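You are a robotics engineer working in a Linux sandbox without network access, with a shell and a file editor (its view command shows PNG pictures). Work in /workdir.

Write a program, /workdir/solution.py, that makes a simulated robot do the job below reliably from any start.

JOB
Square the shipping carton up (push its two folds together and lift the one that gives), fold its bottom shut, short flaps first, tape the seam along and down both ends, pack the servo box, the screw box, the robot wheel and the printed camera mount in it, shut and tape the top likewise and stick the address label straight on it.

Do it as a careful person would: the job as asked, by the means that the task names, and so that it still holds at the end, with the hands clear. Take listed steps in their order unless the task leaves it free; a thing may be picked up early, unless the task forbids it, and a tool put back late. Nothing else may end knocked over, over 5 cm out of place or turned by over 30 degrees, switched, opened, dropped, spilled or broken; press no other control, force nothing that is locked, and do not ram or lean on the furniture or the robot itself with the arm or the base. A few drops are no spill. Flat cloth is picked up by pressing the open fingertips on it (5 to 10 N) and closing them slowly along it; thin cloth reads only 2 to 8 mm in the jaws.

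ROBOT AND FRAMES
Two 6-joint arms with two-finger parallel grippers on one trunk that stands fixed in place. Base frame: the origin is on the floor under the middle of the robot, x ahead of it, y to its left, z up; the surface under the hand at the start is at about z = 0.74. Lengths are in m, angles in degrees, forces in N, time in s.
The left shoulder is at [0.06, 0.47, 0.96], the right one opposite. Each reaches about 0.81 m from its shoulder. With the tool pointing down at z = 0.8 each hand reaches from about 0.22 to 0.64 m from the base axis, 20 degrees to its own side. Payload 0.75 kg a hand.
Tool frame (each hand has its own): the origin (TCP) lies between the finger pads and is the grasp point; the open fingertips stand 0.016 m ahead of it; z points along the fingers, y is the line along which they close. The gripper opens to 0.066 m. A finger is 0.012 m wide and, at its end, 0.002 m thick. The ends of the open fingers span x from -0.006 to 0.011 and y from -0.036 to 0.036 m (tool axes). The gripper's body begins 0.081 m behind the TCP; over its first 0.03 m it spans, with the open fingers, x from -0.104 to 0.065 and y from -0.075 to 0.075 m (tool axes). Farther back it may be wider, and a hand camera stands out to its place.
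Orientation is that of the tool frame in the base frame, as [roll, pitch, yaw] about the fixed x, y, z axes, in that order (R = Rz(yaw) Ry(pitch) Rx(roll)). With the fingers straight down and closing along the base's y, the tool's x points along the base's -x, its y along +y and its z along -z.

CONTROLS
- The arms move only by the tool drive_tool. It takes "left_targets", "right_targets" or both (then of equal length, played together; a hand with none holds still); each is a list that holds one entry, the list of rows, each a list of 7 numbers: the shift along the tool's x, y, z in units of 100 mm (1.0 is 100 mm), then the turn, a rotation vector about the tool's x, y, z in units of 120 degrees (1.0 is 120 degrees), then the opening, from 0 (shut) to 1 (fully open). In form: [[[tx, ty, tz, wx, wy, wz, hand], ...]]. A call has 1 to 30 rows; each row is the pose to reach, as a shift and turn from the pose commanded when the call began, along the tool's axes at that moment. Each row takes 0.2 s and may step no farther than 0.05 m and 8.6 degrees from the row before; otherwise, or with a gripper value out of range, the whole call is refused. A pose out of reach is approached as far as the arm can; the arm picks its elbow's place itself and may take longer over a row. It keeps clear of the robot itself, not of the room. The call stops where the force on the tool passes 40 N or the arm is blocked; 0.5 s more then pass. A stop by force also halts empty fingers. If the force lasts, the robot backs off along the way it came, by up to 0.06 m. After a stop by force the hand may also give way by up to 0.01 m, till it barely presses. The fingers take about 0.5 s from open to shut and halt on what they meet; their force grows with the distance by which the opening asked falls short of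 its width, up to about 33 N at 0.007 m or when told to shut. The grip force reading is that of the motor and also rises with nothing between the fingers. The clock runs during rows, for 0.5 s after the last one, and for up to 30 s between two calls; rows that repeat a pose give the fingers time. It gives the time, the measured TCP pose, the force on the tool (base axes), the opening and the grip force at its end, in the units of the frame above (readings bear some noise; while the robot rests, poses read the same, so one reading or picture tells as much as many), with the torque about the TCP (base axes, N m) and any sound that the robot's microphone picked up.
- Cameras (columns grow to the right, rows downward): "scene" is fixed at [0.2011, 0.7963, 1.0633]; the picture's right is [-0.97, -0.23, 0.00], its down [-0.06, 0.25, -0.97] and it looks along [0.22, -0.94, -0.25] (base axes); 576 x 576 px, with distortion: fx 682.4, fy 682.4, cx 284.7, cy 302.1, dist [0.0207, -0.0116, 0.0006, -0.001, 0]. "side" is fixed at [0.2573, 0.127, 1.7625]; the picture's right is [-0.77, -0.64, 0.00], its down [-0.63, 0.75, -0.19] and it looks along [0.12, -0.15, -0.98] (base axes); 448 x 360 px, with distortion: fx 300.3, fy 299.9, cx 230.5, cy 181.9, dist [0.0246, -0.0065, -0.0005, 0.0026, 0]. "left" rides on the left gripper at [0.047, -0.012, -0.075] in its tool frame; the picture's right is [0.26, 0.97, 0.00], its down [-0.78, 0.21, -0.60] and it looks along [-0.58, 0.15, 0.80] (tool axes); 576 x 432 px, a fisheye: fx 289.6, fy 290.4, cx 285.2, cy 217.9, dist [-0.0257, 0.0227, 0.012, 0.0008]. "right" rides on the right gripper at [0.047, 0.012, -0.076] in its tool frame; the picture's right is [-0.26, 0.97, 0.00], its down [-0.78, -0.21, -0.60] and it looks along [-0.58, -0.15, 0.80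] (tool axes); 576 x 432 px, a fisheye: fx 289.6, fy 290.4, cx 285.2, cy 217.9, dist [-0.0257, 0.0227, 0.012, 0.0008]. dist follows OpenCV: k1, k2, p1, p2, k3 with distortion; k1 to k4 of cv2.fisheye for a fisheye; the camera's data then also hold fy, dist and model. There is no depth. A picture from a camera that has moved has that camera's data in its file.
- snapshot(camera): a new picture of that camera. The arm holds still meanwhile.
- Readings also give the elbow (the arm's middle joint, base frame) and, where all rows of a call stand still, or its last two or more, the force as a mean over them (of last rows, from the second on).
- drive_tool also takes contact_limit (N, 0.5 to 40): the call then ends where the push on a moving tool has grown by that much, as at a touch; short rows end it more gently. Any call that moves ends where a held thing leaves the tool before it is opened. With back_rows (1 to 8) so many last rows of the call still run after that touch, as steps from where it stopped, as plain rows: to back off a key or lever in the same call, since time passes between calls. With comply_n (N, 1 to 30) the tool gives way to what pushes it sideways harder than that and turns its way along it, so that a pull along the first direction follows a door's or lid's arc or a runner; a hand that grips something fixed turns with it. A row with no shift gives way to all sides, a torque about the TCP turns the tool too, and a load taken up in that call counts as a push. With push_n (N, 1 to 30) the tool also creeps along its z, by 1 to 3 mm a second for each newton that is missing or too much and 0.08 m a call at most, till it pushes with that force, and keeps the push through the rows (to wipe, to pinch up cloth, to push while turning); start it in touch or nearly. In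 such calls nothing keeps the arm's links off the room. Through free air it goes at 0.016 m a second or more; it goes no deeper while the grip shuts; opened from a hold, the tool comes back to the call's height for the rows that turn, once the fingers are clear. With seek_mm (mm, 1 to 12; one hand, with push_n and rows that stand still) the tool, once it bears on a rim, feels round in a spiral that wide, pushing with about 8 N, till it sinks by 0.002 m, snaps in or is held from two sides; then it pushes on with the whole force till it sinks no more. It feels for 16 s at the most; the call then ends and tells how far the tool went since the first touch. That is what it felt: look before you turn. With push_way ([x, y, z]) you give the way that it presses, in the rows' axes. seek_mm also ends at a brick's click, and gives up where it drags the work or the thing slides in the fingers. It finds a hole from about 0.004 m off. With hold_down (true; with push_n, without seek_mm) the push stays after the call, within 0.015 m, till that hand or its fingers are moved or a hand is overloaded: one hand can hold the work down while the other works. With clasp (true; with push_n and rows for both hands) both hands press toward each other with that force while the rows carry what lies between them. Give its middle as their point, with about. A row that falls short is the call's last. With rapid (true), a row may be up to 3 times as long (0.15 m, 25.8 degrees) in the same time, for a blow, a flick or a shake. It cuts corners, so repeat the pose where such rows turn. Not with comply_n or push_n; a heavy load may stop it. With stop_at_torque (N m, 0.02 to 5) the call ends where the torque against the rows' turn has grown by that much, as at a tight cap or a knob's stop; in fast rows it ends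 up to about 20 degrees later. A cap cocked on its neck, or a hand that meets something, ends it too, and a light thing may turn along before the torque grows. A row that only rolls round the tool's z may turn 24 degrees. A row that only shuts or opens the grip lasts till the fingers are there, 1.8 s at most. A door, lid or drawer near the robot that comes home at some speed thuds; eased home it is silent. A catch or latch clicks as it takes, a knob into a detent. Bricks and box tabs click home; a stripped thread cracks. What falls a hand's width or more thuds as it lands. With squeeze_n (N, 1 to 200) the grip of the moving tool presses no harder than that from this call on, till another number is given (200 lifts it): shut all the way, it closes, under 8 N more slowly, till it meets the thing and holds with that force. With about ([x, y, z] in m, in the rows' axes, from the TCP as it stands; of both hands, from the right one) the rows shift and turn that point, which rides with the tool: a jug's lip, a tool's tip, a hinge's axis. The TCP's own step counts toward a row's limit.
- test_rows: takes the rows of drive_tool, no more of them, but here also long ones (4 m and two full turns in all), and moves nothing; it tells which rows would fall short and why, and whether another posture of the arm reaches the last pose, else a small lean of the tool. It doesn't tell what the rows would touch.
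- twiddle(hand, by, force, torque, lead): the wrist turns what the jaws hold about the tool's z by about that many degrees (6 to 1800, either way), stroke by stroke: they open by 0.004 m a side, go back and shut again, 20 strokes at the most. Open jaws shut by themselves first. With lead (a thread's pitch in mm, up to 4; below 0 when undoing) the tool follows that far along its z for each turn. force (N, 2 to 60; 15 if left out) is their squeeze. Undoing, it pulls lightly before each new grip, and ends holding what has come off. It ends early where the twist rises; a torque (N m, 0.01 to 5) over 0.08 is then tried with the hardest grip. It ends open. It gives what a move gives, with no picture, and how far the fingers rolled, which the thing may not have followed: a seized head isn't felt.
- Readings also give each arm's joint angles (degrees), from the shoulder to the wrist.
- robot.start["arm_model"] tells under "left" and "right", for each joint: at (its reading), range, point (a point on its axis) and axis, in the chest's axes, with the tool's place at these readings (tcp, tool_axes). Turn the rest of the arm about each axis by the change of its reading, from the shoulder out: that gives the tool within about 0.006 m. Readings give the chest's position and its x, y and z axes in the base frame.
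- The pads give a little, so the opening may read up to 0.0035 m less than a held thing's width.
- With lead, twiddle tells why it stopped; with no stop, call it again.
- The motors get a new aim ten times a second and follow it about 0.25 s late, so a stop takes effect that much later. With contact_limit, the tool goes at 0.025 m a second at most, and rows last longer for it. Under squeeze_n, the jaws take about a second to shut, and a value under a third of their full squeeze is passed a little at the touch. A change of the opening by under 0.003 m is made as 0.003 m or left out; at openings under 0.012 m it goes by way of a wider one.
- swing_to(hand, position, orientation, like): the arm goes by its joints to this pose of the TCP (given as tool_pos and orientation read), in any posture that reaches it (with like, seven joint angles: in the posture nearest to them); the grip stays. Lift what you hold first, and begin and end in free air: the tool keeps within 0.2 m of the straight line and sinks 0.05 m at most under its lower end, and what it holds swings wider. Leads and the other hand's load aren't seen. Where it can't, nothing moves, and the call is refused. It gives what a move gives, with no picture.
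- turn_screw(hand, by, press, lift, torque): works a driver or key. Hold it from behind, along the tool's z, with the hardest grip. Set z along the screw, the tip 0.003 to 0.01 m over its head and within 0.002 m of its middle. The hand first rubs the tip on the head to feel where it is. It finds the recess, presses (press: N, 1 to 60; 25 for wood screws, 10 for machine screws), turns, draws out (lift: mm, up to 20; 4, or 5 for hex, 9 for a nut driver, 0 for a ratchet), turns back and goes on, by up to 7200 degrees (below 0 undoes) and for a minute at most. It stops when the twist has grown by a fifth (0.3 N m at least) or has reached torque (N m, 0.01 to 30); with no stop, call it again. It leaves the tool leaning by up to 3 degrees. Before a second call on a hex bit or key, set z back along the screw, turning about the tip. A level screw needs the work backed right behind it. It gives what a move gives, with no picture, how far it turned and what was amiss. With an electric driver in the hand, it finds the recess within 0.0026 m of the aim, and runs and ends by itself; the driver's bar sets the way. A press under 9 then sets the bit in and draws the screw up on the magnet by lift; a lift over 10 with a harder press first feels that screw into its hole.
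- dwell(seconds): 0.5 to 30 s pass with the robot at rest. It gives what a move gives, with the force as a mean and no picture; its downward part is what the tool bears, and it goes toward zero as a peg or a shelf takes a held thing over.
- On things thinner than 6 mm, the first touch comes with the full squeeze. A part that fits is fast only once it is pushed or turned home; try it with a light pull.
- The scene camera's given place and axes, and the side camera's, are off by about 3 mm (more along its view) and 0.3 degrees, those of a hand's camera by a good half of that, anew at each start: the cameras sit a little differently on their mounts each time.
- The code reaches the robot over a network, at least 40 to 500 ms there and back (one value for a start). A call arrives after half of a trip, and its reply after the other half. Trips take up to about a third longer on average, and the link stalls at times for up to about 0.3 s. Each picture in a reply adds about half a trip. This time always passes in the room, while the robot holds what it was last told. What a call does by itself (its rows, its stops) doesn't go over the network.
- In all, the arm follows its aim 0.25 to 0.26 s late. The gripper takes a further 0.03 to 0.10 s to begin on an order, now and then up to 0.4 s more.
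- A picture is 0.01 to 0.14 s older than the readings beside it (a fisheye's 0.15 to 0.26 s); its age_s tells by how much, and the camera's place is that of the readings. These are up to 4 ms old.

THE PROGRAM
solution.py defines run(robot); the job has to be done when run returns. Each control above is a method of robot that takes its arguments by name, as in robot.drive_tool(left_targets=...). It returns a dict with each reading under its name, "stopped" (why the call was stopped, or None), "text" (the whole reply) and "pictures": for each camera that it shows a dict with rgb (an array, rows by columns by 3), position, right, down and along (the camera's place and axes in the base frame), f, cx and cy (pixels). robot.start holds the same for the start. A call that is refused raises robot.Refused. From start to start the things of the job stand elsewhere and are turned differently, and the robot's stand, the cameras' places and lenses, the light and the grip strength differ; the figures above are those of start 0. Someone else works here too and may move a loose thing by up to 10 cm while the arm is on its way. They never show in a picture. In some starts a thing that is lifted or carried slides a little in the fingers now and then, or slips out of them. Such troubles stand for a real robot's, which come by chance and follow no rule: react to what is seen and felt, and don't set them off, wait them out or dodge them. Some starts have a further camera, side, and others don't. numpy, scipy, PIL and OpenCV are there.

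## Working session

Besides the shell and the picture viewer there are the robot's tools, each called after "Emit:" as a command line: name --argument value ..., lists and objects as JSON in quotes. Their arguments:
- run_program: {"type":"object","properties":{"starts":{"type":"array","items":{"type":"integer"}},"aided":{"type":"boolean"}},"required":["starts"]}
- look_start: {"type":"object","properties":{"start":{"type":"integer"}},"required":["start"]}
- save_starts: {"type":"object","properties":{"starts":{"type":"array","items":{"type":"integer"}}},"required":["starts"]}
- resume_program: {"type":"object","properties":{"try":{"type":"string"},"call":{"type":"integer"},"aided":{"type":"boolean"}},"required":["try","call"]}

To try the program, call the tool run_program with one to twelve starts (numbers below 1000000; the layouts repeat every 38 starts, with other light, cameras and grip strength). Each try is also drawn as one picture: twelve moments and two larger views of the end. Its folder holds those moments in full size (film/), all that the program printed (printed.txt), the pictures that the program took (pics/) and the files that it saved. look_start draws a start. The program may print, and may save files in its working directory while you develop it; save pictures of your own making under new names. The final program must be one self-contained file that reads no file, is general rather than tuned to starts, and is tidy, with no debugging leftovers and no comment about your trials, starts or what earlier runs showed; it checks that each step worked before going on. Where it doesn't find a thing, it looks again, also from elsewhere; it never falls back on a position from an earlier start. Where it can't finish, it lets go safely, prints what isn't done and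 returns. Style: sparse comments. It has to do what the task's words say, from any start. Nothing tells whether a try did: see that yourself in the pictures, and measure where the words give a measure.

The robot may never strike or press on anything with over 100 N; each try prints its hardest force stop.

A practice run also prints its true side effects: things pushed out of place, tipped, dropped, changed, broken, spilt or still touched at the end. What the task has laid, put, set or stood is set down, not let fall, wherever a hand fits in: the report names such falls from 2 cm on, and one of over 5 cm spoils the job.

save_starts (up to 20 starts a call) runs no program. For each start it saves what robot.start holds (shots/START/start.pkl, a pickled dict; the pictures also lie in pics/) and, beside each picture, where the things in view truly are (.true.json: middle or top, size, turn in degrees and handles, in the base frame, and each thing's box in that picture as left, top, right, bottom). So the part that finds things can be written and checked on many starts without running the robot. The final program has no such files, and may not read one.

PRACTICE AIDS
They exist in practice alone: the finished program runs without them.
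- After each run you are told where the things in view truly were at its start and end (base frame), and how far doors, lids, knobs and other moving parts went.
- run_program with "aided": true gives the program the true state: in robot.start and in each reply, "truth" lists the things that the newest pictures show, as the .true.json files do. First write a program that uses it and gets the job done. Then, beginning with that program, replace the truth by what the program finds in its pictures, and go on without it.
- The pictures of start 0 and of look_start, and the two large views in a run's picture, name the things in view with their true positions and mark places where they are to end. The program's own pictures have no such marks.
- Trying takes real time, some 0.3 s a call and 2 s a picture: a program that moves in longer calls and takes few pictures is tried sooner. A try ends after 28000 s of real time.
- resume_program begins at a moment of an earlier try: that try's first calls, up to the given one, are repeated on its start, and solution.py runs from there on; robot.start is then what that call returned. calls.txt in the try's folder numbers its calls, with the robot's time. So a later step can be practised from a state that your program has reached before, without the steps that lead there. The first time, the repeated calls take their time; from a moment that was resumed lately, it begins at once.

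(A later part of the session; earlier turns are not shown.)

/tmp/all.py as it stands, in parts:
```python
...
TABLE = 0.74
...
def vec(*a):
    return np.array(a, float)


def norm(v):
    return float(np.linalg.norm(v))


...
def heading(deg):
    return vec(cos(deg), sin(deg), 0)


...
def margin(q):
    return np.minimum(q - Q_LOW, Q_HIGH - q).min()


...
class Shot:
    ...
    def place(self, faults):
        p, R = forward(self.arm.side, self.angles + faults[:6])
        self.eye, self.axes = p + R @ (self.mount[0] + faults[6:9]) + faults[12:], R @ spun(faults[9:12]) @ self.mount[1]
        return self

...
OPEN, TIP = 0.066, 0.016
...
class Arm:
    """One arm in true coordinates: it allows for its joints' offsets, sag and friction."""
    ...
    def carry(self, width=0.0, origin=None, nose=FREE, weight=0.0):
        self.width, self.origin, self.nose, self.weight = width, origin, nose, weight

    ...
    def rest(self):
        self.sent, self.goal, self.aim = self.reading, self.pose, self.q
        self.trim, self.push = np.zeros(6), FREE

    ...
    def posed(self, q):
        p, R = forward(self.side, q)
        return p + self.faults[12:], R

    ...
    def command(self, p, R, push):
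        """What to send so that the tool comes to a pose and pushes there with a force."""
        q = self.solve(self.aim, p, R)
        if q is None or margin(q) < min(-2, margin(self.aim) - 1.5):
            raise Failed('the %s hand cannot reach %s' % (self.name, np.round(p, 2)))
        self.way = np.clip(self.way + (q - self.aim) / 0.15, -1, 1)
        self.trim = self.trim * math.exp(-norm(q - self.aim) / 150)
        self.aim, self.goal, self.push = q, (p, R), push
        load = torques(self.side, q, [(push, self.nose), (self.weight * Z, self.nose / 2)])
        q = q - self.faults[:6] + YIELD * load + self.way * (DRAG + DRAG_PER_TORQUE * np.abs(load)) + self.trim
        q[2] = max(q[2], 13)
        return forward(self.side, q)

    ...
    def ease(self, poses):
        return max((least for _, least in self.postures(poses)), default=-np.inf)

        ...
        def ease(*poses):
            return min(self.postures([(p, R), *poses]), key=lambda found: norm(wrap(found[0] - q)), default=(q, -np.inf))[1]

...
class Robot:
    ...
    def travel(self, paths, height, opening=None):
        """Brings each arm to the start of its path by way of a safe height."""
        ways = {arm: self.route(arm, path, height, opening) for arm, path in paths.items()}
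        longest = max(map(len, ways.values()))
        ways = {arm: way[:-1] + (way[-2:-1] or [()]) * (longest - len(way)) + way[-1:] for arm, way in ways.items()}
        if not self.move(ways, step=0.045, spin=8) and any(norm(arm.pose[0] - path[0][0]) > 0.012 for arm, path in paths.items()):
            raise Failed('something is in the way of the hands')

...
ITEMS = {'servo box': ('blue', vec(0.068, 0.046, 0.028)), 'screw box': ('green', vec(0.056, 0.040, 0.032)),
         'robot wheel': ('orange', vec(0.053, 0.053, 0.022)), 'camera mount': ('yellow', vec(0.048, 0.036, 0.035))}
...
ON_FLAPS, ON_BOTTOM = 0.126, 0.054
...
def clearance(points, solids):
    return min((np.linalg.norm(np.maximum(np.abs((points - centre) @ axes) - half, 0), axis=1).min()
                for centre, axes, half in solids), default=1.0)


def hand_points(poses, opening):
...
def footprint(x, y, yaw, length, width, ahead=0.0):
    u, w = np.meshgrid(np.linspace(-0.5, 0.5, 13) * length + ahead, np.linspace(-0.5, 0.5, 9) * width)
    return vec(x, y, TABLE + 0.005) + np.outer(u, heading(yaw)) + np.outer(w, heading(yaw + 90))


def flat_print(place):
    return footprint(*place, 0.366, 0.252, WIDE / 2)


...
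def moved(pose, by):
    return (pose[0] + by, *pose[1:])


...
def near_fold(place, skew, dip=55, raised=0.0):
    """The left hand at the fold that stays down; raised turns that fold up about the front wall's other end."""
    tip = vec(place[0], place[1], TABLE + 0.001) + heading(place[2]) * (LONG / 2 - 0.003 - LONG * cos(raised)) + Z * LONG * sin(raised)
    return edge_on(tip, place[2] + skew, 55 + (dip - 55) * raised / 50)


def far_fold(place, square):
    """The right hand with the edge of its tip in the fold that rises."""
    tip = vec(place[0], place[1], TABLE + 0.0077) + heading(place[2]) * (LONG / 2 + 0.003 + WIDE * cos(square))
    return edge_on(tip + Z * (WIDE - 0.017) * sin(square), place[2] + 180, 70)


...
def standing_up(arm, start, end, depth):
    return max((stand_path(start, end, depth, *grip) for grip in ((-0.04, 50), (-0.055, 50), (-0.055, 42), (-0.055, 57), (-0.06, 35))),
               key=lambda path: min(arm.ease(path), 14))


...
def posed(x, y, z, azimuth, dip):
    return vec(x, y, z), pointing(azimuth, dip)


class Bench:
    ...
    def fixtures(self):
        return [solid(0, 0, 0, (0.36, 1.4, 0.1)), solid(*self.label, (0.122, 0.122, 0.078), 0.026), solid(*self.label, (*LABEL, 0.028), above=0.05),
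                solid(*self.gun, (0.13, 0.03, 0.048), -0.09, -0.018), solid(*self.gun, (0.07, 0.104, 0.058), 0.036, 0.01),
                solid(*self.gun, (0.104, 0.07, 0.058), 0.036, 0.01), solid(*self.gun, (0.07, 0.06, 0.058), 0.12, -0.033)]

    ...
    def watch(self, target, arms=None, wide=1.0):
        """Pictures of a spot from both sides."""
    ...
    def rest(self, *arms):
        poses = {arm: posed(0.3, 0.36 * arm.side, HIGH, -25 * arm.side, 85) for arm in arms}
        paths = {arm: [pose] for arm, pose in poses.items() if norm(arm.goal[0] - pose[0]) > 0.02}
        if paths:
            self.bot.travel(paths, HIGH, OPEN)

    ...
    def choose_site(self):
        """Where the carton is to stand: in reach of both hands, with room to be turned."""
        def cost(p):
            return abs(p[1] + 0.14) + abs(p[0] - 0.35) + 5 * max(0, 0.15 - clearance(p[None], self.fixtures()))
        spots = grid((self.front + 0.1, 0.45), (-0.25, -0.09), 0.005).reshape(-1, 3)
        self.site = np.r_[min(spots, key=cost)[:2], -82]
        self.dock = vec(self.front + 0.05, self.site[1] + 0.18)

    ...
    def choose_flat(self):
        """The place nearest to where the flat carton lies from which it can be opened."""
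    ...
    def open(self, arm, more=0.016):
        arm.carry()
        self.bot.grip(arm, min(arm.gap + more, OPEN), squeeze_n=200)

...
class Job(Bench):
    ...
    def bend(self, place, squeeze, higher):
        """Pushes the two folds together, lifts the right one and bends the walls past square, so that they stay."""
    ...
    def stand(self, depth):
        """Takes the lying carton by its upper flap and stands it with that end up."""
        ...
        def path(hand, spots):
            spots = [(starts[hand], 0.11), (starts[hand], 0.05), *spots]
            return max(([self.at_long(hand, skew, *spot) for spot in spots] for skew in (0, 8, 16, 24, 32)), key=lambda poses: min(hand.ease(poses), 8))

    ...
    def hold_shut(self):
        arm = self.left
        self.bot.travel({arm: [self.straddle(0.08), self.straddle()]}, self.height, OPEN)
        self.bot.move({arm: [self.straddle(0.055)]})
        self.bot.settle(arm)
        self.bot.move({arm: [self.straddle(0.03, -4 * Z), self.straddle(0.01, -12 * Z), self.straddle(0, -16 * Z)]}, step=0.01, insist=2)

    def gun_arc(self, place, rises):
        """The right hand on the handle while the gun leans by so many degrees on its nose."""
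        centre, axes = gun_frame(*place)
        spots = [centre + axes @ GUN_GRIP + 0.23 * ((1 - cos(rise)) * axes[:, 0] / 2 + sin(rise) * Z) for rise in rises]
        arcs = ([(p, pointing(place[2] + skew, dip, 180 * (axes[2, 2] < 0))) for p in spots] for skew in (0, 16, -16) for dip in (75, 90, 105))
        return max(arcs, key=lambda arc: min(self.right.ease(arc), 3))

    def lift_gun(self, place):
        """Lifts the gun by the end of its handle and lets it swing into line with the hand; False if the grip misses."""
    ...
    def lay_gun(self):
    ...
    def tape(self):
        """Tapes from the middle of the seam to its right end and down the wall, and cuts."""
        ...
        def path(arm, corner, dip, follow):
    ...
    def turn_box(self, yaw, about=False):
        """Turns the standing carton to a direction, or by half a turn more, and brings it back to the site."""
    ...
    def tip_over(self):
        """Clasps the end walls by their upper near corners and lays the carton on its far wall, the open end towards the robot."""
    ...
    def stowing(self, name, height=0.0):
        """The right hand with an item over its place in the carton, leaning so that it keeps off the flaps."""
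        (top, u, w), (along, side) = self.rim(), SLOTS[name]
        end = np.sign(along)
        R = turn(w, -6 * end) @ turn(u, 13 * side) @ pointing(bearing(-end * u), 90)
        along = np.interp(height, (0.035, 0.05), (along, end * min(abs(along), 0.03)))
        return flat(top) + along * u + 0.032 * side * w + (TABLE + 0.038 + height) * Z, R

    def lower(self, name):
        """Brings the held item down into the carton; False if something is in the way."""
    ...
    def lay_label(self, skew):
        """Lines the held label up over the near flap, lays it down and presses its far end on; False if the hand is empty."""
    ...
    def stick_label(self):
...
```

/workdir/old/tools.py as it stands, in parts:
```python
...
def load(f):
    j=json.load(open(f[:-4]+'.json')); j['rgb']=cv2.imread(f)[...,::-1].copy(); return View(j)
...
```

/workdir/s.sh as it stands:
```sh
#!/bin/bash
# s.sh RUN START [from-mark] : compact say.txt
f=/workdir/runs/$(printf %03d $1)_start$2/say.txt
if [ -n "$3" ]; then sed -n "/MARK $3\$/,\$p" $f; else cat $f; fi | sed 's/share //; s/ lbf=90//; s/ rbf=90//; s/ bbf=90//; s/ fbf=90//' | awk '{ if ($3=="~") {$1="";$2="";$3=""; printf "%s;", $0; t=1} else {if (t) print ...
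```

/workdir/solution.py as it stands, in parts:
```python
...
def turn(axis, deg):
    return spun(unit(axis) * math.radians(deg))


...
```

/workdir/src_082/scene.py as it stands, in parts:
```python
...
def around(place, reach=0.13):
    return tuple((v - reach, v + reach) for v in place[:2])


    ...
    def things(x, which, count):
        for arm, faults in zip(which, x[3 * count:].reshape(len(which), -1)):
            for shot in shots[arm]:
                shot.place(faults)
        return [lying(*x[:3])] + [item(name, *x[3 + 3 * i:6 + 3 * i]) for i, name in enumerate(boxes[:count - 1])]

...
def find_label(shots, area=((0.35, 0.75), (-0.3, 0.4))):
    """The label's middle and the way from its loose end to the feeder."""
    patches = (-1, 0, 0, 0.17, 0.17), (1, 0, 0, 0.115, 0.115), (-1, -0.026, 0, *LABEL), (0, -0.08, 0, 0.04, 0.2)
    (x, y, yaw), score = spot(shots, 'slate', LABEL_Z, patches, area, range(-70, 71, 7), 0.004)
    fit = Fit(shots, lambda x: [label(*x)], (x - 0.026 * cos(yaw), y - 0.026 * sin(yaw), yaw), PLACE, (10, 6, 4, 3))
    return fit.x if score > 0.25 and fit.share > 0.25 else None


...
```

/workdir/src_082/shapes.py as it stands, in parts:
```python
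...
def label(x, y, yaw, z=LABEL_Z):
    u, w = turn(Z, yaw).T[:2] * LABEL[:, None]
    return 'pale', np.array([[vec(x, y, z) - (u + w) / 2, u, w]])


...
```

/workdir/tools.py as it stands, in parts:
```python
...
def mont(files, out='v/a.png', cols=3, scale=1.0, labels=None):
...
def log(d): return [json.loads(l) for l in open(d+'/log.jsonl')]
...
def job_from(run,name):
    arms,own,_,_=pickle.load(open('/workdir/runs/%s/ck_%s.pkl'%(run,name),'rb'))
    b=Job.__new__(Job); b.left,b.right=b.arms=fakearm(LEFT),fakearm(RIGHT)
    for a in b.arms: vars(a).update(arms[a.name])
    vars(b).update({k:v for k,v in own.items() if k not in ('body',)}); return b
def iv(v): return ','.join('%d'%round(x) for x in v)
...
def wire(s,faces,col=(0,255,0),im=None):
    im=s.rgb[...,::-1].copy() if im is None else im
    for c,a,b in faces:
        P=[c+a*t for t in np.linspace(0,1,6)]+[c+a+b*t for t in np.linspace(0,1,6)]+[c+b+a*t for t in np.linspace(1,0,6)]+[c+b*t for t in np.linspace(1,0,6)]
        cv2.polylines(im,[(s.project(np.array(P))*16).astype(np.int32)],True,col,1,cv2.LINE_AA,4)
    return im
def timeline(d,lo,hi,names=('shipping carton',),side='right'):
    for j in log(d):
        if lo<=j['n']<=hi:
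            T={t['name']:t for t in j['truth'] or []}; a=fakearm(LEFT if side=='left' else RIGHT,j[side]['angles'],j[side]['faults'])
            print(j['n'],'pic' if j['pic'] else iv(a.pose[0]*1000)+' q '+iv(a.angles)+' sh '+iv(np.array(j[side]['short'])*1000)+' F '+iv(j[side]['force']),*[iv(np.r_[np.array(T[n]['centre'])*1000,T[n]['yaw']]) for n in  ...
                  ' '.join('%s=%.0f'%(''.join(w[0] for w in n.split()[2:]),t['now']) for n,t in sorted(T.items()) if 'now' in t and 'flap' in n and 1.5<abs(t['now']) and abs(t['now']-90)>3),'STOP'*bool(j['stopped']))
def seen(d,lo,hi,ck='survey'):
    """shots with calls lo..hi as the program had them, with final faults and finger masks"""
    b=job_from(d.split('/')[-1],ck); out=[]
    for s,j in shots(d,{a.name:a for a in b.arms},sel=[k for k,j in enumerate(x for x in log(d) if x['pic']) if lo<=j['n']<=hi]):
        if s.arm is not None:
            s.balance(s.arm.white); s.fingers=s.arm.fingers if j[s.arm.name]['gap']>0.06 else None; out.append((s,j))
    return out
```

```bash
cd /workdir && sed -n '/^def find_label/,/^def /p' src/scene.py; sed -n '/^def label/,/^def /p;/^def held_label/,/^def /p' src/shapes.py; grep -n "LABEL" src/shapes.py | head; python3 - <<'E'
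from tools import *
d='runs/087_start30'
prev=None
for j in log(d):
    t=things([j]).get('address label')
    if t:
        c=np.r_[np.array(t['centre'])*1000,t['yaw']]
        if prev is None or norm(c-prev)>2.5: print(j['n'],iv(c)); prev=c
S=seen(d,1054,1060,'sealed2')
b=job_from('087_start30','sealed2'); print(b.label, job_from('087_start30','failed_label').label)
ims=[]
for s,j in S:
    f=find_label([s],around(b.label,0.16)); print(j['n'],f)
    ims.append(wire(s,[(c,a,b_) for c,a,b_,*_ in [label(*f)[:3]]]) if False else s.rgb[...,::-1].copy())
mont(ims,'v/a.png',3,0.9)
E
```

```text
def find_label(shots, area=((0.35, 0.75), (-0.3, 0.4))):
    """The label's middle and the way from its loose end to the feeder."""
    patches = (-1, 0, 0, 0.17, 0.17), (1, 0, 0, 0.115, 0.115), (-1, -0.026, 0, *LABEL), (0, -0.08, 0, 0.04, 0.2)
    (x, y, yaw), score = spot(shots, 'slate', LABEL_Z, patches, area, range(-70, 71, 7), 0.004)
    fit = Fit(shots, lambda x: [label(*x)], (x - 0.026 * cos(yaw), y - 0.026 * sin(yaw), yaw), PLACE, (10, 6, 4, 3))
    return fit.x if score > 0.25 and fit.share > 0.25 else None


def find_gun(shots, area=((0.3, 0.68), (-0.78, -0.2))):
def label(x, y, yaw, z=LABEL_Z):
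    u, w = turn(Z, yaw).T[:2] * LABEL[:, None]
    return 'pale', np.array([[vec(x, y, z) - (u + w) / 2, u, w]])


def held_label(x, y, yaw, z):
def held_label(x, y, yaw, z):
    """The label drooping from its pinched end, whose middle is at x, y, z."""
    across = LABEL[1] * heading(yaw + 90)
    corner, faces = vec(x, y, z) - across / 2, []
    for dip in (22, 33, 37):
        faces.append([corner, LABEL[0] / 3 * slant(heading(yaw), dip), across])
        corner = corner + faces[-1][1]
    return 'pale', np.array(faces)


def gun_frame(x, y, yaw, roll=0):
8:LABEL, LABEL_Z, LABEL_ASIDE = vec(0.114, 0.076), 0.815, 0.032
57:def label(x, y, yaw, z=LABEL_Z):
58:    u, w = turn(Z, yaw).T[:2] * LABEL[:, None]
64:    across = LABEL[1] * heading(yaw + 90)
67:        faces.append([corner, LABEL[0] / 3 * slant(heading(yaw), dip), across])
1 540,0,815,-90
427 560,8,816,-84
1241 510,1,858,-87
1244 402,-71,925,38
1245 335,-133,880,163
1246 332,-138,883,163
1247 331,-139,889,163
1249 344,-132,893,167
1250 342,-127,883,167
1251 341,-127,886,167
1253 313,-125,887,167
1254 319,-118,882,168
1255 316,-122,888,167
1256 314,-125,868,167
1257 317,-124,860,167
1258 316,-122,852,167
1259 317,-121,849,167
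1266 318,-120,845,167
1270 317,-114,845,164
[0.5431 0.0017 0.1777] [0.5393 0.0072 6.2035]
1054 None
1057 [0.5393 0.0072 6.2035]
1059 [0.5386 0.0078 6.1493]
```

```bash
cd /workdir && python3 - <<'E'
from tools import *
d='runs/087_start30'
S=seen(d,1057,1060,'sealed2')
ims=[]
for s,j in S:
    im=wire(s,label(0.5393,0.0072,6.2)[1]); im=wire(s,label(0.559,0.008,6)[1],(0,0,255),im); ims.append(im)
mont(ims,'v/a.png',2,1.3)
timeline(d,418,429,('address label','shipping carton'),'right')
E
./s.sh 87 30 folded | head -12 | cut -c1-200
```

```text
418 305,-252,937 q 20,-7,129,46,57,-6 sh -2,-2,-5 F 1,0,4 540,0,815,-90 424,-129,866,95  
419 302,-254,932 q 21,-7,130,46,57,-6 sh 1,0,0 F 1,0,4 540,0,815,-90 424,-129,866,95  
420 302,-241,933 q 23,-6,129,46,55,-3 sh -1,2,-1 F -6,-13,6 540,0,815,-90 426,-130,866,95  
421 299,-241,950 q 24,-8,128,43,58,0 sh 2,2,3 F 0,-5,-7 540,0,815,-90 420,-133,866,95  
422 273,-245,984 q 25,-16,128,40,63,7 sh 2,4,4 F 2,-4,-5 540,0,815,-90 373,-138,863,94  
423 295,-241,981 q 24,-11,124,41,63,5 sh 2,2,1 F -6,-9,-1 540,0,815,-90 395,-135,859,94  
424 333,-237,977 q 21,-5,118,41,64,3 sh 0,2,-1 F -7,-8,0 540,0,815,-90 432,-131,853,94  
425 368,-235,966 q 19,2,113,42,64,0 sh -1,3,-4 F -6,-10,5 540,0,815,-90 457,-131,845,94  
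426 401,-235,946 q 18,9,108,42,63,-2 sh -2,6,-2 F -9,-12,4 540,0,815,-90 502,-128,856,95  
427 428,-237,927 q 16,14,104,43,62,-4 sh -6,11,-2 F -7,-14,2 560,8,816,-84 522,-117,867,102  
428 444,-242,912 q 15,18,102,43,62,-5 sh -8,17,-4 F -11,-18,8 559,8,816,-84 524,-116,866,106  
429 440,-249,974 q 14,13,97,41,71,-1 sh 0,-1,-6 F 0,1,-5 559,8,816,-84 522,-114,866,105  
340 #212 MARK folded
358 #225 fit 350,-140,-95,92,52,83,54,86 0.90 (270,-135,866 -95) bbf=52 fbf=52 lw=92 rbf=89
365 #229 hold_shut (270,-135,866 -95) bbf=88 fbf=88 lw=92
384 #243 take_gun (270,-135,866 -95) lw=92
 rip -25,1,12 phi 36/-0; rip -9,1,11 phi 36/0; rip 9,1,11 phi 37/0; rip 28,3,12 phi 37/1; rip 47,2,12 phi 36/0; rip 67,2,10 phi 31/0; rip 83,3,9 phi 23/1; rip 92,3,9 phi 14/1; rip 118,4,-19 phi 5/0; r
418 #283 tape (270,-135,866 -95) lw=92
428 #289 lay_gun (270,-135,866 -95) lw=92
433 #292 fit 350,-140,-94,93,89,100,91,94 0.82 (270,-135,866 -95) lw=92
437 #295 least_tape 0.00
437 #295 least_tape 0.48
455 #308 fit 351,-141,-158,93,94,105,91,103 0.81 (314,-69,866 -158) lw=92
474 #321 fit 342,-138,-217,93,88,120,93,106 0.87 (382,-74,866 143) lw=92
```

View /workdir/v/a.png

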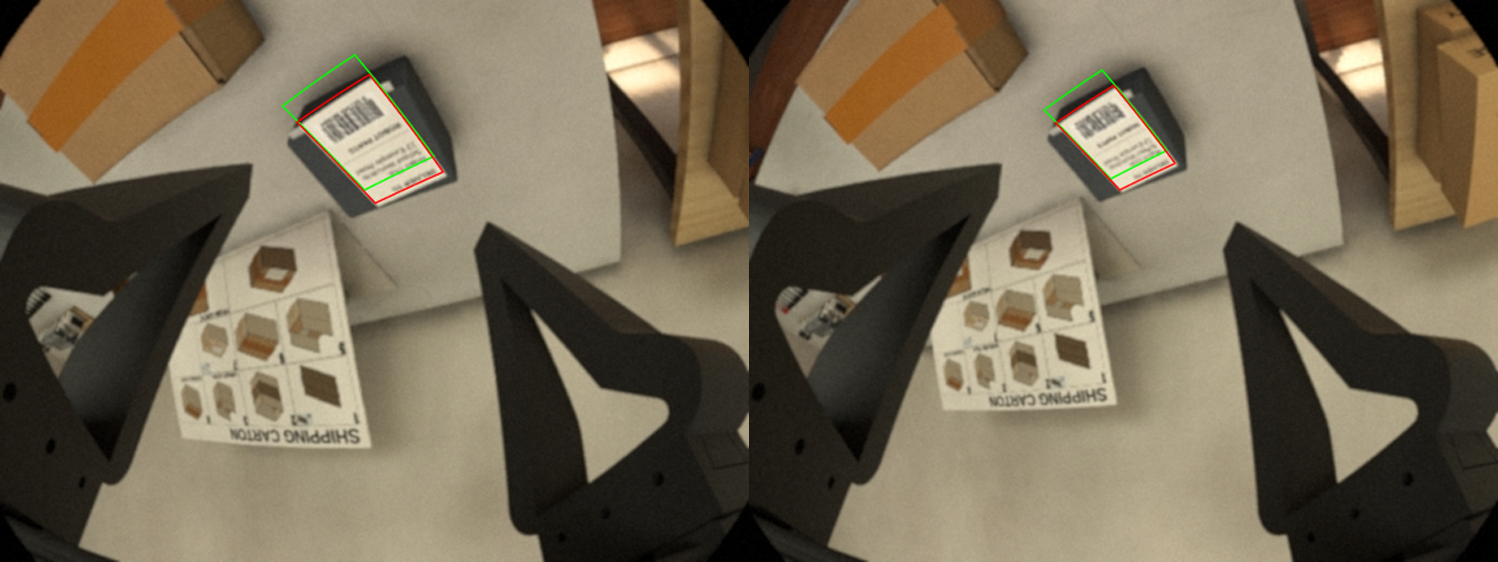

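```bash
cd /workdir && cat t30.py; for r in 072 076 080 082 084; do f=$(ls -d runs/${r}_* | head -1); echo $r $(sed -n '/def tip_over/,/def stowing/p' $f/solution.py | grep -c "turn(u"); done; sed -n '/def tip_over/,/def stowing/p' $(ls -d runs/072_* | head -1)/solution.py | sed -n 3,26p; grep -l "did not tip" runs/0[78]*/say.txt | tr '\n' ' '; grep -l "MARK tipped" runs/0[78]*/say.txt | wc -l
```

```text
from tools import *
import re
for d in sorted(glob.glob('runs/08[24]_start*'))+['runs/080_start13']:
    L=open(d+'/say.txt').read().split('\n')
    k=[i for i,l in enumerate(L) if ' tip_over ' in l or 'failed_tipped' in l]
    if not k: continue
    n=int(L[k[0]].split()[1][1:]); out=[]
    for j in log(d):
        if n-16<=j['n']<=n and not j['pic']:
            c=things([j]).get('shipping carton'); a=fakearm(RIGHT,j['right']['angles'],j['right']['faults'])
            if c and 0.9<a.pose[0][2]<1.0 and c['centre'][2]<0.8655:
                t=math.acos(min(1,(c['centre'][2]-0.74)/0.126))
                out.append('%d:%d/%d'%(c['centre'][0]*1000-126*math.sin(t),math.degrees(t),1000*max(j['left']['short'][2],j['right']['short'][2])))
    print(d[5:],*out)
072 1
076 0
080 0
082 0
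084 0
        def at(arm, spot, tilt, force, out=0.0):
            way = u * arm.side
            spot = spot - (0.108 + out) * way
            p, R, gap = by_pad(spot, bearing(way), 55, OPEN)
            return spot + turn(u, -tilt) @ (p - spot), turn(u, -tilt) @ R, gap, force * way

        if self.tube is not None:
            return
        self.turn_box(-83)
        top, u, w = self.rim()
        corner = top - 0.06 * w - 0.016 * Z
        edge = flat(top) + (self.front + 0.025 + 0.105 * abs(u[0]) - top[0]) / w[0] * w + TABLE * Z
        reach = math.hypot(0.138, corner[2] - TABLE)
        arc = [(edge + reach * (sin(a) * w + cos(a) * Z), tilt) for a, tilt in ((6, 10), (16, 10), (26, 6), (36, 2), (44, -2), (50, -4))]
        spots = [(corner, -14), (corner + 0.02 * Z, -10), (edge + (reach + 0.004) * Z, 8)] + arc
        self.bot.travel({arm: [at(arm, corner + 0.04 * Z, -14, 0, 0.02)] + [at(arm, *spot, 0) for spot in spots] for arm in self.arms},
                        self.height, OPEN)
        self.bot.move({arm: [at(arm, *spots[0], 0, 0.015)] for arm in self.arms})
        self.bot.settle(*self.arms)
        self.tube = np.r_[(edge + ON_FLAPS * w)[:2], self.box[2], 90]
        self.bot.move({arm: [at(arm, *spots[0], force) for force in (0, 3, 6)] for arm in self.arms}, step=0.008)
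        for spot in spots[1:]:
            self.bot.move({arm: [at(arm, *spot, 6)] for arm in self.arms}, step=0.01, insist=1)
        self.bot.move({arm: [at(arm, *arc[-1], 0), at(arm, *arc[-1], 0, 0.02), at(arm, arc[-1][0] + 0.06 * Z, 0, 0, 0.025)] for arm in self.arms},
runs/072_start56/say.txt runs/087_start30/say.txt runs/087_start76/say.txt 54
```

```bash
cd /workdir && sed -i 's#runs/08\[24\]_start\*#runs/08[47]_start*#; s#+\[.runs/080_start13.\]##' t30.py && python3 t30.py | cut -c1-150; python3 - <<'E'
from tools import *
timeline('runs/087_start76',441,456,('shipping carton',),'right')
E
```

```text
084_start10 399:10/2 354:10/2 355:19/2 378:26/1 384:35/-4 384:45/-17 385:54/-25 381:57/-40 381:57/-38 365:60/-7
084_start16 332:27/0 328:41/-1 328:52/-4 299:68/-1 291:79/0 287:87/0 287:89/-2
084_start18 320:28/0 321:41/-1 320:52/-3 320:62/-4 288:78/-1 283:86/0 281:89/-2
084_start22 431:7/1 235:54/2 300:49/-1 300:59/0 302:68/0 303:78/0 304:86/0 303:88/-5 305:89/-3
084_start36 402:10/3 360:7/2 315:32/1 317:43/-1 318:54/-4 292:71/0 283:81/0 281:86/-2 280:89/-3
084_start61 408:7/2 317:32/1 314:45/-1 314:55/-4 291:71/-1 285:81/-1 283:87/-1 284:89/-2
084_start66 423:12/2 314:39/2 327:43/2 337:52/1 336:63/-2 323:75/0 317:84/0 318:88/-1 319:89/-3
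084_start67 332:33/0 311:46/-1 312:56/-1 311:67/-2 310:77/-1 307:85/-1 309:88/-4 310:89/-4
084_start71 331:26/0 329:39/-2 328:50/-5 327:62/-5 298:77/-1 294:84/-1 291:89/-4
084_start72 418:12/1 243:54/1 262:56/1 294:59/0 317:67/0 319:77/0 318:85/0 316:89/-3 319:89/-3
084_start8 422:12/2 330:35/1 344:39/0 351:49/-1 351:59/-3 330:74/-1 325:83/-1 323:88/-3 324:89/-3
087_start109 332:28/0 329:41/-1 328:52/-4 321:65/-4 297:79/-2 292:86/-1 292:89/-3
087_start30 345:12/4 353:19/2 376:26/0 387:33/-4 452:22/-2
087_start76 339:12/3
087_start77 339:30/0 336:38/-1 336:50/-2 335:61/-4 320:73/-3 320:82/-3 319:88/-3 319:89/-4
087_start78 433:7/1 326:35/2 326:43/0 327:54/-2 302:67/-1 303:77/0 303:84/0 310:87/-6 311:89/-3
087_start79 345:12/2 340:24/1 346:35/0 347:45/-3 347:56/-11 383:29/0 248:35/-1 259:40/0 287:45/0 311:52/-1 302:67/-2 289:78/-2 285:85/-1 284:89/-5
087_start80 334:26/0 329:41/-1 328:51/-6 294:69/-2 287:79/-1 286:86/-2 286:89/-3
087_start81 324:25/1 320:39/0 318:50/-1 317:62/-1 288:77/1 284:84/1 282:89/-1
087_start84 329:35/1 331:42/1 331:53/0 331:64/-2 315:76/-1 313:84/0 315:88/-2 317:89/-3
087_start86 338:17/4 343:25/2 348:36/1 347:47/-3 348:57/-13 383:31/-1 258:35/0 267:40/0 293:45/-1 308:54/-1 305:66/-2 299:77/-2 295:84/-3 292:89/-4
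441 pic 432,-134,866,92  
442 pic 432,-134,866,92  
443 299,-251,976 q 25,-14,128,36,56,-2 sh -2,0,-3 F 1,0,3 432,-134,866,92  
444 298,-247,937 q 25,-9,133,41,50,-9 sh 0,2,-5 F 1,0,4 432,-134,866,92  
445 299,-244,934 q 26,-8,132,41,49,-8 sh -1,-2,-1 F -4,-4,0 432,-134,866,92  
446 297,-245,932 q 26,-8,132,40,50,-9 sh 0,0,1 F 5,4,-2 432,-134,866,92  
447 297,-227,932 q 29,-7,131,40,48,-6 sh 0,-3,0 F -4,-5,2 432,-130,866,91  
448 295,-227,950 q 29,-9,129,38,51,-2 sh 2,-3,3 F 1,-1,-6 426,-130,866,91  
449 255,-229,985 q 34,-19,131,34,55,7 sh 1,-3,3 F 6,2,0 367,-134,863,91  
450 276,-224,984 q 31,-15,128,36,55,4 sh 2,-6,-1 F -6,-2,-2 348,-138,866,90  
451 310,-223,977 q 28,-9,123,37,56,0 sh 4,-7,-2 F -5,-1,-2 348,-138,866,90  
452 345,-220,964 q 26,-2,118,38,56,-3 sh 4,-9,-2 F -5,-2,1 348,-138,866,90  
453 377,-218,945 q 24,5,114,39,55,-7 sh 4,-10,-2 F -6,-2,0 348,-138,866,90  
454 398,-216,927 q 23,10,111,40,54,-10 sh 5,-11,-2 F -6,-3,1 348,-138,866,90  
455 414,-215,911 q 22,14,109,40,53,-12 sh 4,-12,-3 F -6,-3,1 348,-138,866,90  
456 418,-249,972 q 18,7,105,36,63,-6 sh 1,-3,-4 F 2,1,-4 348,-138,866,90  
```

```bash
cd /workdir && cat > t33.py <<'E'
from tools import *
import collections
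def why(self, place, slack):
        solids = self.fixtures()
        spread = flat_print(place)
        if spread[:, 0].max() > max(0.59, flat_print(self.flat)[:, 0].max()) or place[0] < self.front + 0.075 * slack: return 'edge'
        fars = [far_fold(place, square) for square in (0, 45, 90)]
        back = 0.015 * heading(place[2])
        if min(clearance(spread, solids), clearance(spread + 0.06 * Z, solids) - 0.004) < 0.01 * slack - 0.004: return 'spread'
        if clearance(hand_points(fars + [moved(fars[0], back)], 0), solids) < 0.012 * slack: return 'rightclear'
        if self.right.ease(fars) < 16 * slack: return 'rightease'
        if any(clearance(footprint(*(place + (self.site - place) * t), 0.22, 0.252 - 0.07 * t), solids) < 0.012 * slack for t in (0.3, 0.6)): return 'way'
        r='leftlow'
        for skew in sorted((0, -12, -24), key=lambda skew: -min(self.left.ease([near_fold(place, skew)]), 19)) + [12]:
            low = near_fold(place, skew)
            if self.left.ease([low]) > 14 * slack:
              r='leftclear' if r=='leftlow' else r
              if clearance(hand_points([low, moved(low, -back)], 0), solids) > 0.015 * slack:
                r='raised'
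                for dip in (55, 45, 35):
                    if self.left.ease([near_fold(place, skew, dip, raised) for raised in (0, 25, 52)]) > 10 * slack:
                        return 'ok' if self.left.ease(standing_up(self.left, place, self.site, ON_FLAPS)) > 7 * slack else 'stand'
        return r
if __name__=='__main__':
    b=job_from('087_start100','survey'); print(b.front,b.end,b.site,b.label,b.gun,b.flat)
    for yaw in (-110,-100,-90,-80,-70):
        print(yaw)
        for x in (0.29,0.305,0.32,0.335,0.35,0.38):
            print(x,*['%-10s'%why(b,vec(x,y,yaw),0.6) for y in np.arange(-0.27,-0.1,0.03)])
E
python3 t33.py; grep -n "def find_rims" -A16 src/scene.py
```

```text
0.225 0.24000000000000002 [  0.35   -0.235 -82.   ] [ 0.4398 -0.0354 12.7058] [  0.4818  -0.6543 -14.2058] [  0.4226  -0.2239 -91.8599]
-110
0.29 spread     spread     spread     spread     spread     spread    
0.305 spread     spread     spread     spread     spread     spread    
0.32 spread     spread     spread     spread     spread     spread    
0.335 spread     spread     spread     spread     spread     spread    
0.35 spread     spread     spread     spread     spread     spread    
0.38 spread     spread     spread     spread     spread     spread    
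-100
0.29 spread     spread     spread     spread     spread     spread    
0.305 spread     spread     spread     spread     spread     spread    
0.32 spread     spread     spread     spread     spread     spread    
0.335 spread     spread     spread     spread     spread     spread    
0.35 spread     spread     spread     spread     spread     spread    
0.38 leftlow    leftlow    leftlow    spread     spread     spread    
-90
0.29 spread     spread     spread     spread     spread     spread    
0.305 spread     spread     spread     spread     spread     spread    
0.32 leftlow    leftclear  spread     spread     spread     spread    
0.335 leftlow    leftclear  spread     spread     spread     spread    
0.35 leftlow    leftclear  spread     spread     spread     spread    
0.38 leftlow    leftlow    spread     spread     spread     spread    
-80
0.29 spread     spread     spread     spread     spread     spread    
0.305 spread     spread     spread     spread     spread     spread    
0.32 spread     spread     spread     spread     spread     spread    
0.335 leftlow    leftclear  spread     spread     spread     spread    
0.35 leftlow    leftclear  spread     spread     spread     spread    
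0.38 leftlow    leftclear  spread     spread     spread     spread    
-70
0.29 spread     spread     spread     spread     spread     spread    
0.305 spread     spread     spread     spread     spread     spread    
0.32 spread     spread     spread     spread     spread     spread    
0.335 spread     spread     spread     spread     spread     spread    
0.35 leftlow    spread     spread     spread     spread     spread    
0.38 leftlow    spread     spread     spread     spread     spread    
108:def find_rims(shots):
109-    """Where the table's usable part ends towards the robot and on the left."""
110-    def rim(points, axis):
111-        top = np.mean([np.where(s.inside(px := s.project(points)), 2 * s.at(s.colour('pale'), px) - 1, 0) for s in shots], 0)
112-        run = np.cumsum(np.percentile(top, 70, axis=1 - axis))
113-        return run.argmin() if axis == 0 else run.argmax()
114-    front = max(0.15 + 0.005 * rim(grid((0.15, 0.4), (-0.55, 0.2), 0.005), 0), 0.225)
115-    return front, 0.1 + 0.005 * rim(grid((front + 0.02, 0.55), (0.1, 0.6), 0.005), 1)
116-
117-
118-def least_tape(shots, top, way, across):
119-    """By how much the worst stretch of half a seam and its tail is more orange than the card beside it, in its best view."""
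120-    stretches = [(top + k * way, way, Z) for k in (0.01, 0.03, 0.05, 0.07, 0.09)] + [(top + 0.1085 * way - k * Z, Z, way) for k in (0.02, 0.04)]
121-    contrasts = []
122-    for middle, along, normal in stretches:
123-        points = middle + vec(-0.046, -0.038, -0.014, -0.008, 0.008, 0.014, 0.038, 0.046)[:, None, None] * across + np.linspace(-0.006, 0.006, 5)[:, None] * along
124-        views = [shot.at(shot.a - shot.b, px).mean(1) for shot in shots
```

```bash
cd /workdir && python3 - <<'E'
from tools import *
mont(['shots/24/pics/'+f for f in sorted(os.listdir('shots/24/pics')) if f.endswith('png') and ('side' in f or 'scene' in f or 'left' in f)],'v/a.png',3,0.9)
for k in (24,26):
    T={t['name']:t for f in glob.glob('shots/%d/pics/*.true.json'%k) for t in (lambda j:j if isinstance(j,list) else j.get('things',[]))(json.load(open(f)))}
    for n,t in T.items():
        if 'centre' in t and 'flap' not in n and 'wall' not in n: print(k,n,t['centre'],t.get('yaw'),t.get('size'))
E
```

```text
24 servo box [0.328, -0.037, 0.754] 38.0 [0.068, 0.046, 0.028]
24 screw box [0.332, 0.066, 0.756] -88.0 [0.056, 0.04, 0.032]
24 robot wheel [0.443, 0.118, 0.751] 111.0 [0.053, 0.053, 0.022]
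24 printed camera mount [0.366, 0.194, 0.757] -122.0 [0.048, 0.036, 0.035]
24 address label [0.446, -0.032, 0.815] -76.0 [0.076, 0.114, 0.0]
24 label feeder [0.472, -0.026, 0.777] -76.0 [0.12, 0.118, 0.075]
24 leaflet [0.768, -0.236, 0.873] -84.0 [0.42, 0.193, 0.265]
26 servo box [0.53, 0.048, 0.754] -53.0 [0.068, 0.046, 0.028]
26 screw box [0.545, 0.247, 0.756] -133.0 [0.056, 0.04, 0.032]
26 robot wheel [0.414, 0.253, 0.751] 141.0 [0.053, 0.053, 0.022]
26 printed camera mount [0.452, 0.038, 0.757] 105.0 [0.048, 0.036, 0.035]
26 address label [0.64, 0.1, 0.815] -90.0 [0.076, 0.114, 0.0]
```

View /workdir/v/a.png

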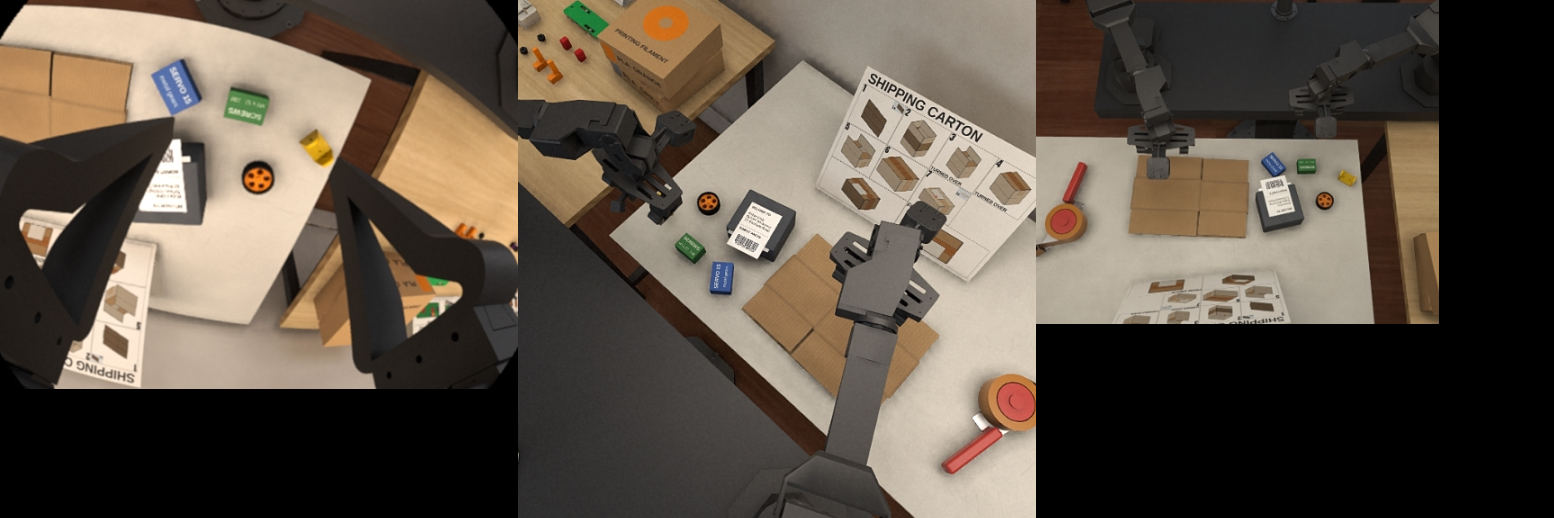

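```bash
cd /workdir && cat t27.py; for d in runs/08[2-7]_*; do [ -f $d/ck_survey.pkl ] && echo $d; done > /tmp/ds; python3 - <<'E'
from tools import *
R={}
for d in sorted(glob.glob('runs/0[78]*_start*')):
    if os.path.exists(d+'/ck_survey.pkl'):
        try:
            b=job_from(d[5:],'survey'); R[int(d.split('start')[1])%38]=(b.front,b.site[0],b.site[1],b.end)
        except Exception as e: pass
print(' | '.join('%d: %s'%(k,iv(np.array(v)*1000)) for k,v in sorted(R.items())))
E
```

```text
from tools import *
class Fake:
    def __getattr__(s,n): return lambda *a,**k: True
    def travel(s,paths,*a): print({a.name:(round(a.ease(p)),round(bearing(p[0][1][:,2])),round(np.degrees(np.arcsin(-p[0][1][2,2])))) for a,p in paths.items()})
Arm.correct=lambda *a:None
for run,ck in (('082_start28','stood'),('082_start29','upright')):
    b=job_from(run,ck); b.bot=Fake(); b.see_box=lambda *g:setattr(b,'box',g[0]); print(b.box)
    b.box[:3]+=(0.08,0.02,-22)
    if ck=='upright': b.spread()
    b.fold()
0: 225,350,-140,390 | 1: 280,380,-140,435 | 2: 275,375,-140,290 | 3: 225,350,-140,440 | 4: 225,350,-140,445 | 5: 225,350,-140,385 | 6: 275,375,-140,390 | 7: 225,350,-140,335 | 8: 275,375,-140,235 | 9: 225,350,-140,335 | 10: 230,350,-140,245 | 11: 275,375,-140,340 | 12: 280,380,-140,285 | 13: 280,380,-140,285 | 14: 225,350,-140,445 | 15: 275,375,-140,340 | 16: 225,350,-140,335 | 17: 275,375,-140,230 | 18: 225,345,-155,285 | 19: 230,350,-140,340 | 20: 275,375,-140,295 | 22: 270,370,-140,290 | 23: 225,350,-140,440 | 24: 225,350,-235,240 | 25: 285,385,-140,390 | 26: 320,420,-140,345 | 27: 225,350,-140,340 | 28: 285,385,-140,285 | 29: 280,380,-140,340 | 30: 230,350,-140,240 | 31: 270,370,-140,385 | 32: 235,350,-140,345 | 33: 225,350,-140,335 | 34: 275,375,-140,390 | 35: 225,350,-140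,340 | 36: 225,350,-140,240 | 37: 235,350,-140,385
```

```bash
cd /workdir && cat > dry.py <<'E'
from tools import *
import copy
LOW={}
def _play(self,orders,**k):
    for a in self.arms:
        a.angles=a.aim-a.faults[:6]; a.opening=orders[-1][a][2] if a in orders[-1] else a.opening; a.gap=max(a.opening,0.02*(a.opening==0))
    return len(orders)
Robot.play=_play
_cmd=Arm.command
def _command(self,p,R,push):
    r=_cmd(self,p,R,push); LOW[self.name[0]]=min(LOW.get(self.name[0],99),margin(self.aim)); return r
Arm.command=_command
def _swing(self,arm,q):
    if margin(q)<-2: return False
    arm.aim=q; arm.angles=q-arm.faults[:6]; arm.goal=arm.posed(q); LOW['sw']=LOW.get('sw',0)+1; return True
Robot.swing=_swing; Robot.wait=lambda s,t:None; Robot.look=lambda s,a:None; Robot.settle=lambda *a,**k:None; Arm.correct=lambda *a:None
def dry(b,off=(0,0,0),stages=None):
    b=copy.deepcopy(b); bot=b.bot=Robot.__new__(Robot); bot.left,bot.right=bot.arms=b.arms; bot.heard='snap'
    def see_box(*g):
        b.watch(vec(*g[0][:2], TABLE + b.depth + 0.04), wide=1.15); b.box=np.array(g[0])
    b.see_box=see_box; b.see_carton=lambda:setattr(b,'tube',None); b.see_roller=lambda *a:True
    def put(depth,yaw,*fl): b.tube=None; b.depth=depth; b.box=np.r_[b.site[:2],yaw,90,fl]+np.r_[off,np.zeros(5)]
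    def stand0(): b.tube=np.r_[b.choose_flat(),86]; b.box=None; b.bend(b.tube*(1,1,1,0),22.5,0); b.stand(ON_FLAPS)
    def fold(d): put(d,b.site[2],0,0,0,0); b.fold()
    def seal(d):
        put(d,-93,53,89,53,89); b.turn_box(-93,True); put(d,-93,53,89,53,89); b.hold_shut(); b.bot.travel({b.right:b.gun_arc(b.gun,[0])},b.height,OPEN); b.lift_gun(b.gun); b.tape(); b.lay_gun()
    def tip():
        put(ON_FLAPS,-83,90,90,90,90); b.see_carton=lambda:None; b.tip_over(); b.box=None; b.see_carton=lambda:setattr(b,'tube',None); b.stand(ON_BOTTOM)
    def pack():
        put(ON_BOTTOM,b.site[2],0,0,0,0); b.spread(); b.rest(b.left)
        for n in ITEMS: b.bot.travel({b.right:[b.stowing(n,0.16),b.stowing(n)]},b.height); b.lower(n)
    def lab():
        put(ON_BOTTOM,-93,90,90,90,90); g=globals(); b.items={}
        class F:
            def __init__(s,sh,m,x,*a): s.x=np.array(x); s.share=1
        g2=b.lay_label.__func__.__globals__; old=g2['Fit'],g2['find_label']; g2['Fit']=F; g2['find_label']=lambda *a:b.label
        try: b.stick_label()
        finally: g2['Fit'],g2['find_label']=old
    out=[]
    for n,f in (('open',stand0),('fold',lambda:fold(ON_FLAPS)),('seal',lambda:seal(ON_FLAPS)),('tip',tip),('pack',pack),('fold2',lambda:fold(ON_BOTTOM)),('seal2',lambda:seal(ON_BOTTOM)),('label',lab)):
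        if stages and n not in stages: continue
        LOW.clear()
        try: f(); out.append('%s:%d/%d'%(n,LOW['l'],LOW['r']))
        except Failed as e:
            import traceback
            out.append('%s:FAIL(%s %s)'%(n,str(e)[4:].replace('hand cannot reach ',''),[f.name for f in traceback.extract_tb(e.__traceback__) if f.name not in('travel','route','move','command','_command')][-1]))
            for a in b.arms: a.carry()
    return ' '.join(out)
E
cat > t34.py <<'E'
from dry import *
b=job_from('087_start102','survey')
for x in (0.42,0.40,0.385):
    b.site[0]=x; print(x,dry(b)); print('  off',dry(b,(0.012,-0.012,-5),('fold','seal','fold2','seal2','label')))
b=job_from('087_start100','survey')
b.label=b.label+np.r_[0.043*heading(b.label[2]+90)[:2],0]; b.choose_site(); print(b.site,dry(b)); print('  off',dry(b,(0.012,-0.012,-5),('fold','seal','fold2','seal2','label')))
E
time python3 t34.py
```

```text
0.42 open:19/29 fold:18/7 seal:FAIL(left [ 0.48 -0.03  0.95] turn_box) tip:8/35 pack:14/13 fold2:14/20 seal2:12/8 label:13/43
  off fold:7/10 seal:FAIL(left [ 0.44 -0.08  1.02] hold_shut) fold2:11/20 seal2:5/8 label:1/43
0.4 open:14/35 fold:9/4 seal:9/8 tip:10/35 pack:23/19 fold2:19/24 seal2:15/8 label:13/43
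  off fold:18/10 seal:5/8 fold2:5/24 seal2:7/8 label:10/43
0.385 open:11/35 fold:6/17 seal:14/8 tip:7/35 pack:21/23 fold2:20/26 seal2:7/8 label:13/42
  off fold:15/13 seal:8/8 fold2:15/26 seal2:9/8 label:13/41
[  0.35  -0.2  -82.  ] open:1/33 fold:FAIL(left [ 0.22 -0.23  1.04] bend_long) seal:6/10 tip:6/30 pack:12/34 fold2:8/34 seal2:11/16 label:13/30
  off fold:FAIL(left [ 0.23 -0.23  1.04] bend_long) seal:FAIL(left [ 0.37 -0.14  1.02] hold_shut) fold2:FAIL(left [ 0.23 -0.23  0.97] bend_long) seal2:7/16 label:5/29
real	0m30.463s
user	0m30.502s
sys	0m0.046s
```

```bash
cd /workdir && cat > t35.py <<'E'
from dry import *
b=job_from('087_start77','survey'); print(b.site)
Job.centre=lambda s:None
for x in (0.35,0.39):
  b.site[0]=x
  for dx in (-0.02,0.02):
    for dy in (-0.01,-0.025):
      print(x,dx,dy,*[dry(b,(dx,dy,k),('fold',))[5:] for k in (-13,0,13)])
E
time python3 t35.py; ./s.sh 87 77 stood | cut -c1-150 | head -22; ./s.sh 87 78 survey | cut -c1-150 | grep -B4 -A5 FAILED | head -12
```

```text
[  0.38  -0.14 -82.  ]
0.35 -0.02 -0.01 25/24 28/26 10/29
0.35 -0.02 -0.025 13/25 24/28 FAIL(left [ 0.21 -0.23  1.04] bend_long)
0.35 0.02 -0.01 20/17 20/22 FAIL(left [ 0.25 -0.21  1.04] bend_long)
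0.35 0.02 -0.025 22/21 14/24 FAIL(left [ 0.25 -0.23  1.04] bend_long)
0.39 -0.02 -0.01 20/17 20/22 FAIL(left [ 0.25 -0.21  1.04] bend_long)
0.39 -0.02 -0.025 22/21 14/24 FAIL(left [ 0.25 -0.23  1.04] bend_long)
0.39 0.02 -0.01 15/10 14/14 FAIL(left [ 0.29 -0.21  1.04] bend_long)
0.39 0.02 -0.025 11/10 FAIL(left [ 0.28 -0.2   1.04] bend_long) FAIL(left [ 0.29 -0.23  1.04] bend_long)
147 #97 MARK stood
175 #115 fit 379,-110,-85,89,2,0,-3,65 0.81 (303,-113,866 -84) lbf=64 lw=89
175 #115 fold_short (303,-113,866 -84) lbf=64 lw=89
196 #129 fit 379,-142,-83,90,2,2,-2,64 0.75 (303,-146,866 -82) lbf=64 lw=89
225 #148 fit 381,-162,-82,88,1,63,-2,64 0.77 (305,-167,866 -82) lbf=64 lw=89 rbf=64
225 #148 fold_short (305,-167,866 -82) lbf=64 lw=89 rbf=64
237 #153 STOP stopped in row 8 (right hand): the held thing left the tool; the commanded pose is now the
243 #156 crease (304,-169,866 -80) lbf=64 lw=88 rbf=93
252 #161 STOP stopped in row 8 (right hand): the held thing left the tool; the commanded pose is now the
254 #162 STOP stopped in row 1 (right hand): the held thing left the tool; the commanded pose is now the
260 #165 crease (303,-168,866 -80) lbf=88 lw=87 rbf=93
264 #168 fit 380,-163,-80,87,1,64,-2,88 0.75 (303,-168,866 -80) lbf=88 lw=87 rbf=93
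282 #176 crease (310,-172,866 -78) lbf=92 lw=88 rbf=93
285 #179 fit 386,-164,-79,87,1,92,-1,92 0.78 (310,-172,866 -78) lbf=92 lw=88 rbf=93
285 #179 FAILED Failed('the left hand cannot reach [ 0.26 -0.2 1.04]') line 2260, in new line 1626, in bend_long line 504, in travel line 500, in rout
285 #179 MARK failed_folded
326 #208 fit 385,-164,-79,87,3,92,-3,91 0.78 (310,-172,866 -78) lbf=92 lw=88 rbf=93
326 #208 FAILED Failed('the left hand cannot reach [ 0.26 -0.2 1.04]') line 2260, in new line 1626, in bend_long line 504, in travel line 500, in rout
369 #237 fit 381,-164,-79,88,6,93,-2,92 0.73 (310,-172,866 -78) lbf=92 lw=88 rbf=93
396 #254 bend_long (286,-150,866 -88) bbf=3 fbf=53 ftf=2 lbf=92 lw=87 rbf=93
399 #257 fit 363,-157,-89,89,52,93,2,93 0.74 (286,-150,866 -88) bbf=3 fbf=53 ftf=2 lbf=92 lw=87 rbf=93
399 #257 fold_long (286,-150,866 -88) bbf=3 fbf=53 ftf=2 lbf=92 lw=87 rbf=93
175 #100 fit 354,-212,-86 0.77 (357,-211,742 -86) lw=2
228 #131 bend
232 #134 fit 362,-210,-87,86 0.80 (366,-208,742 -87) lw=85
232 #134 MARK square
251 #143 FAILED Failed('the left hand cannot reach [ 0.44 -0.06 1.04]') line 1524, in stand line 2275, in _moved line 404, in move line 343, in comman
251 #143 MARK failed_stood
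296 #172 fit 421,-129,-81,90 0.31 (303,-138,866 -82) lw=86
296 #172 fit 377,-132,-82,86,2,-1,-1,3 0.80 (303,-138,866 -82) lw=86
296 #172 stand (303,-138,866 -82) lw=86
296 #172 MARK stood
--
1168 #705 shift l robot True (60, 90) 325,55,0 328,51,751
real	0m11.748s
user	0m11.591s
sys	0m0.097s
```

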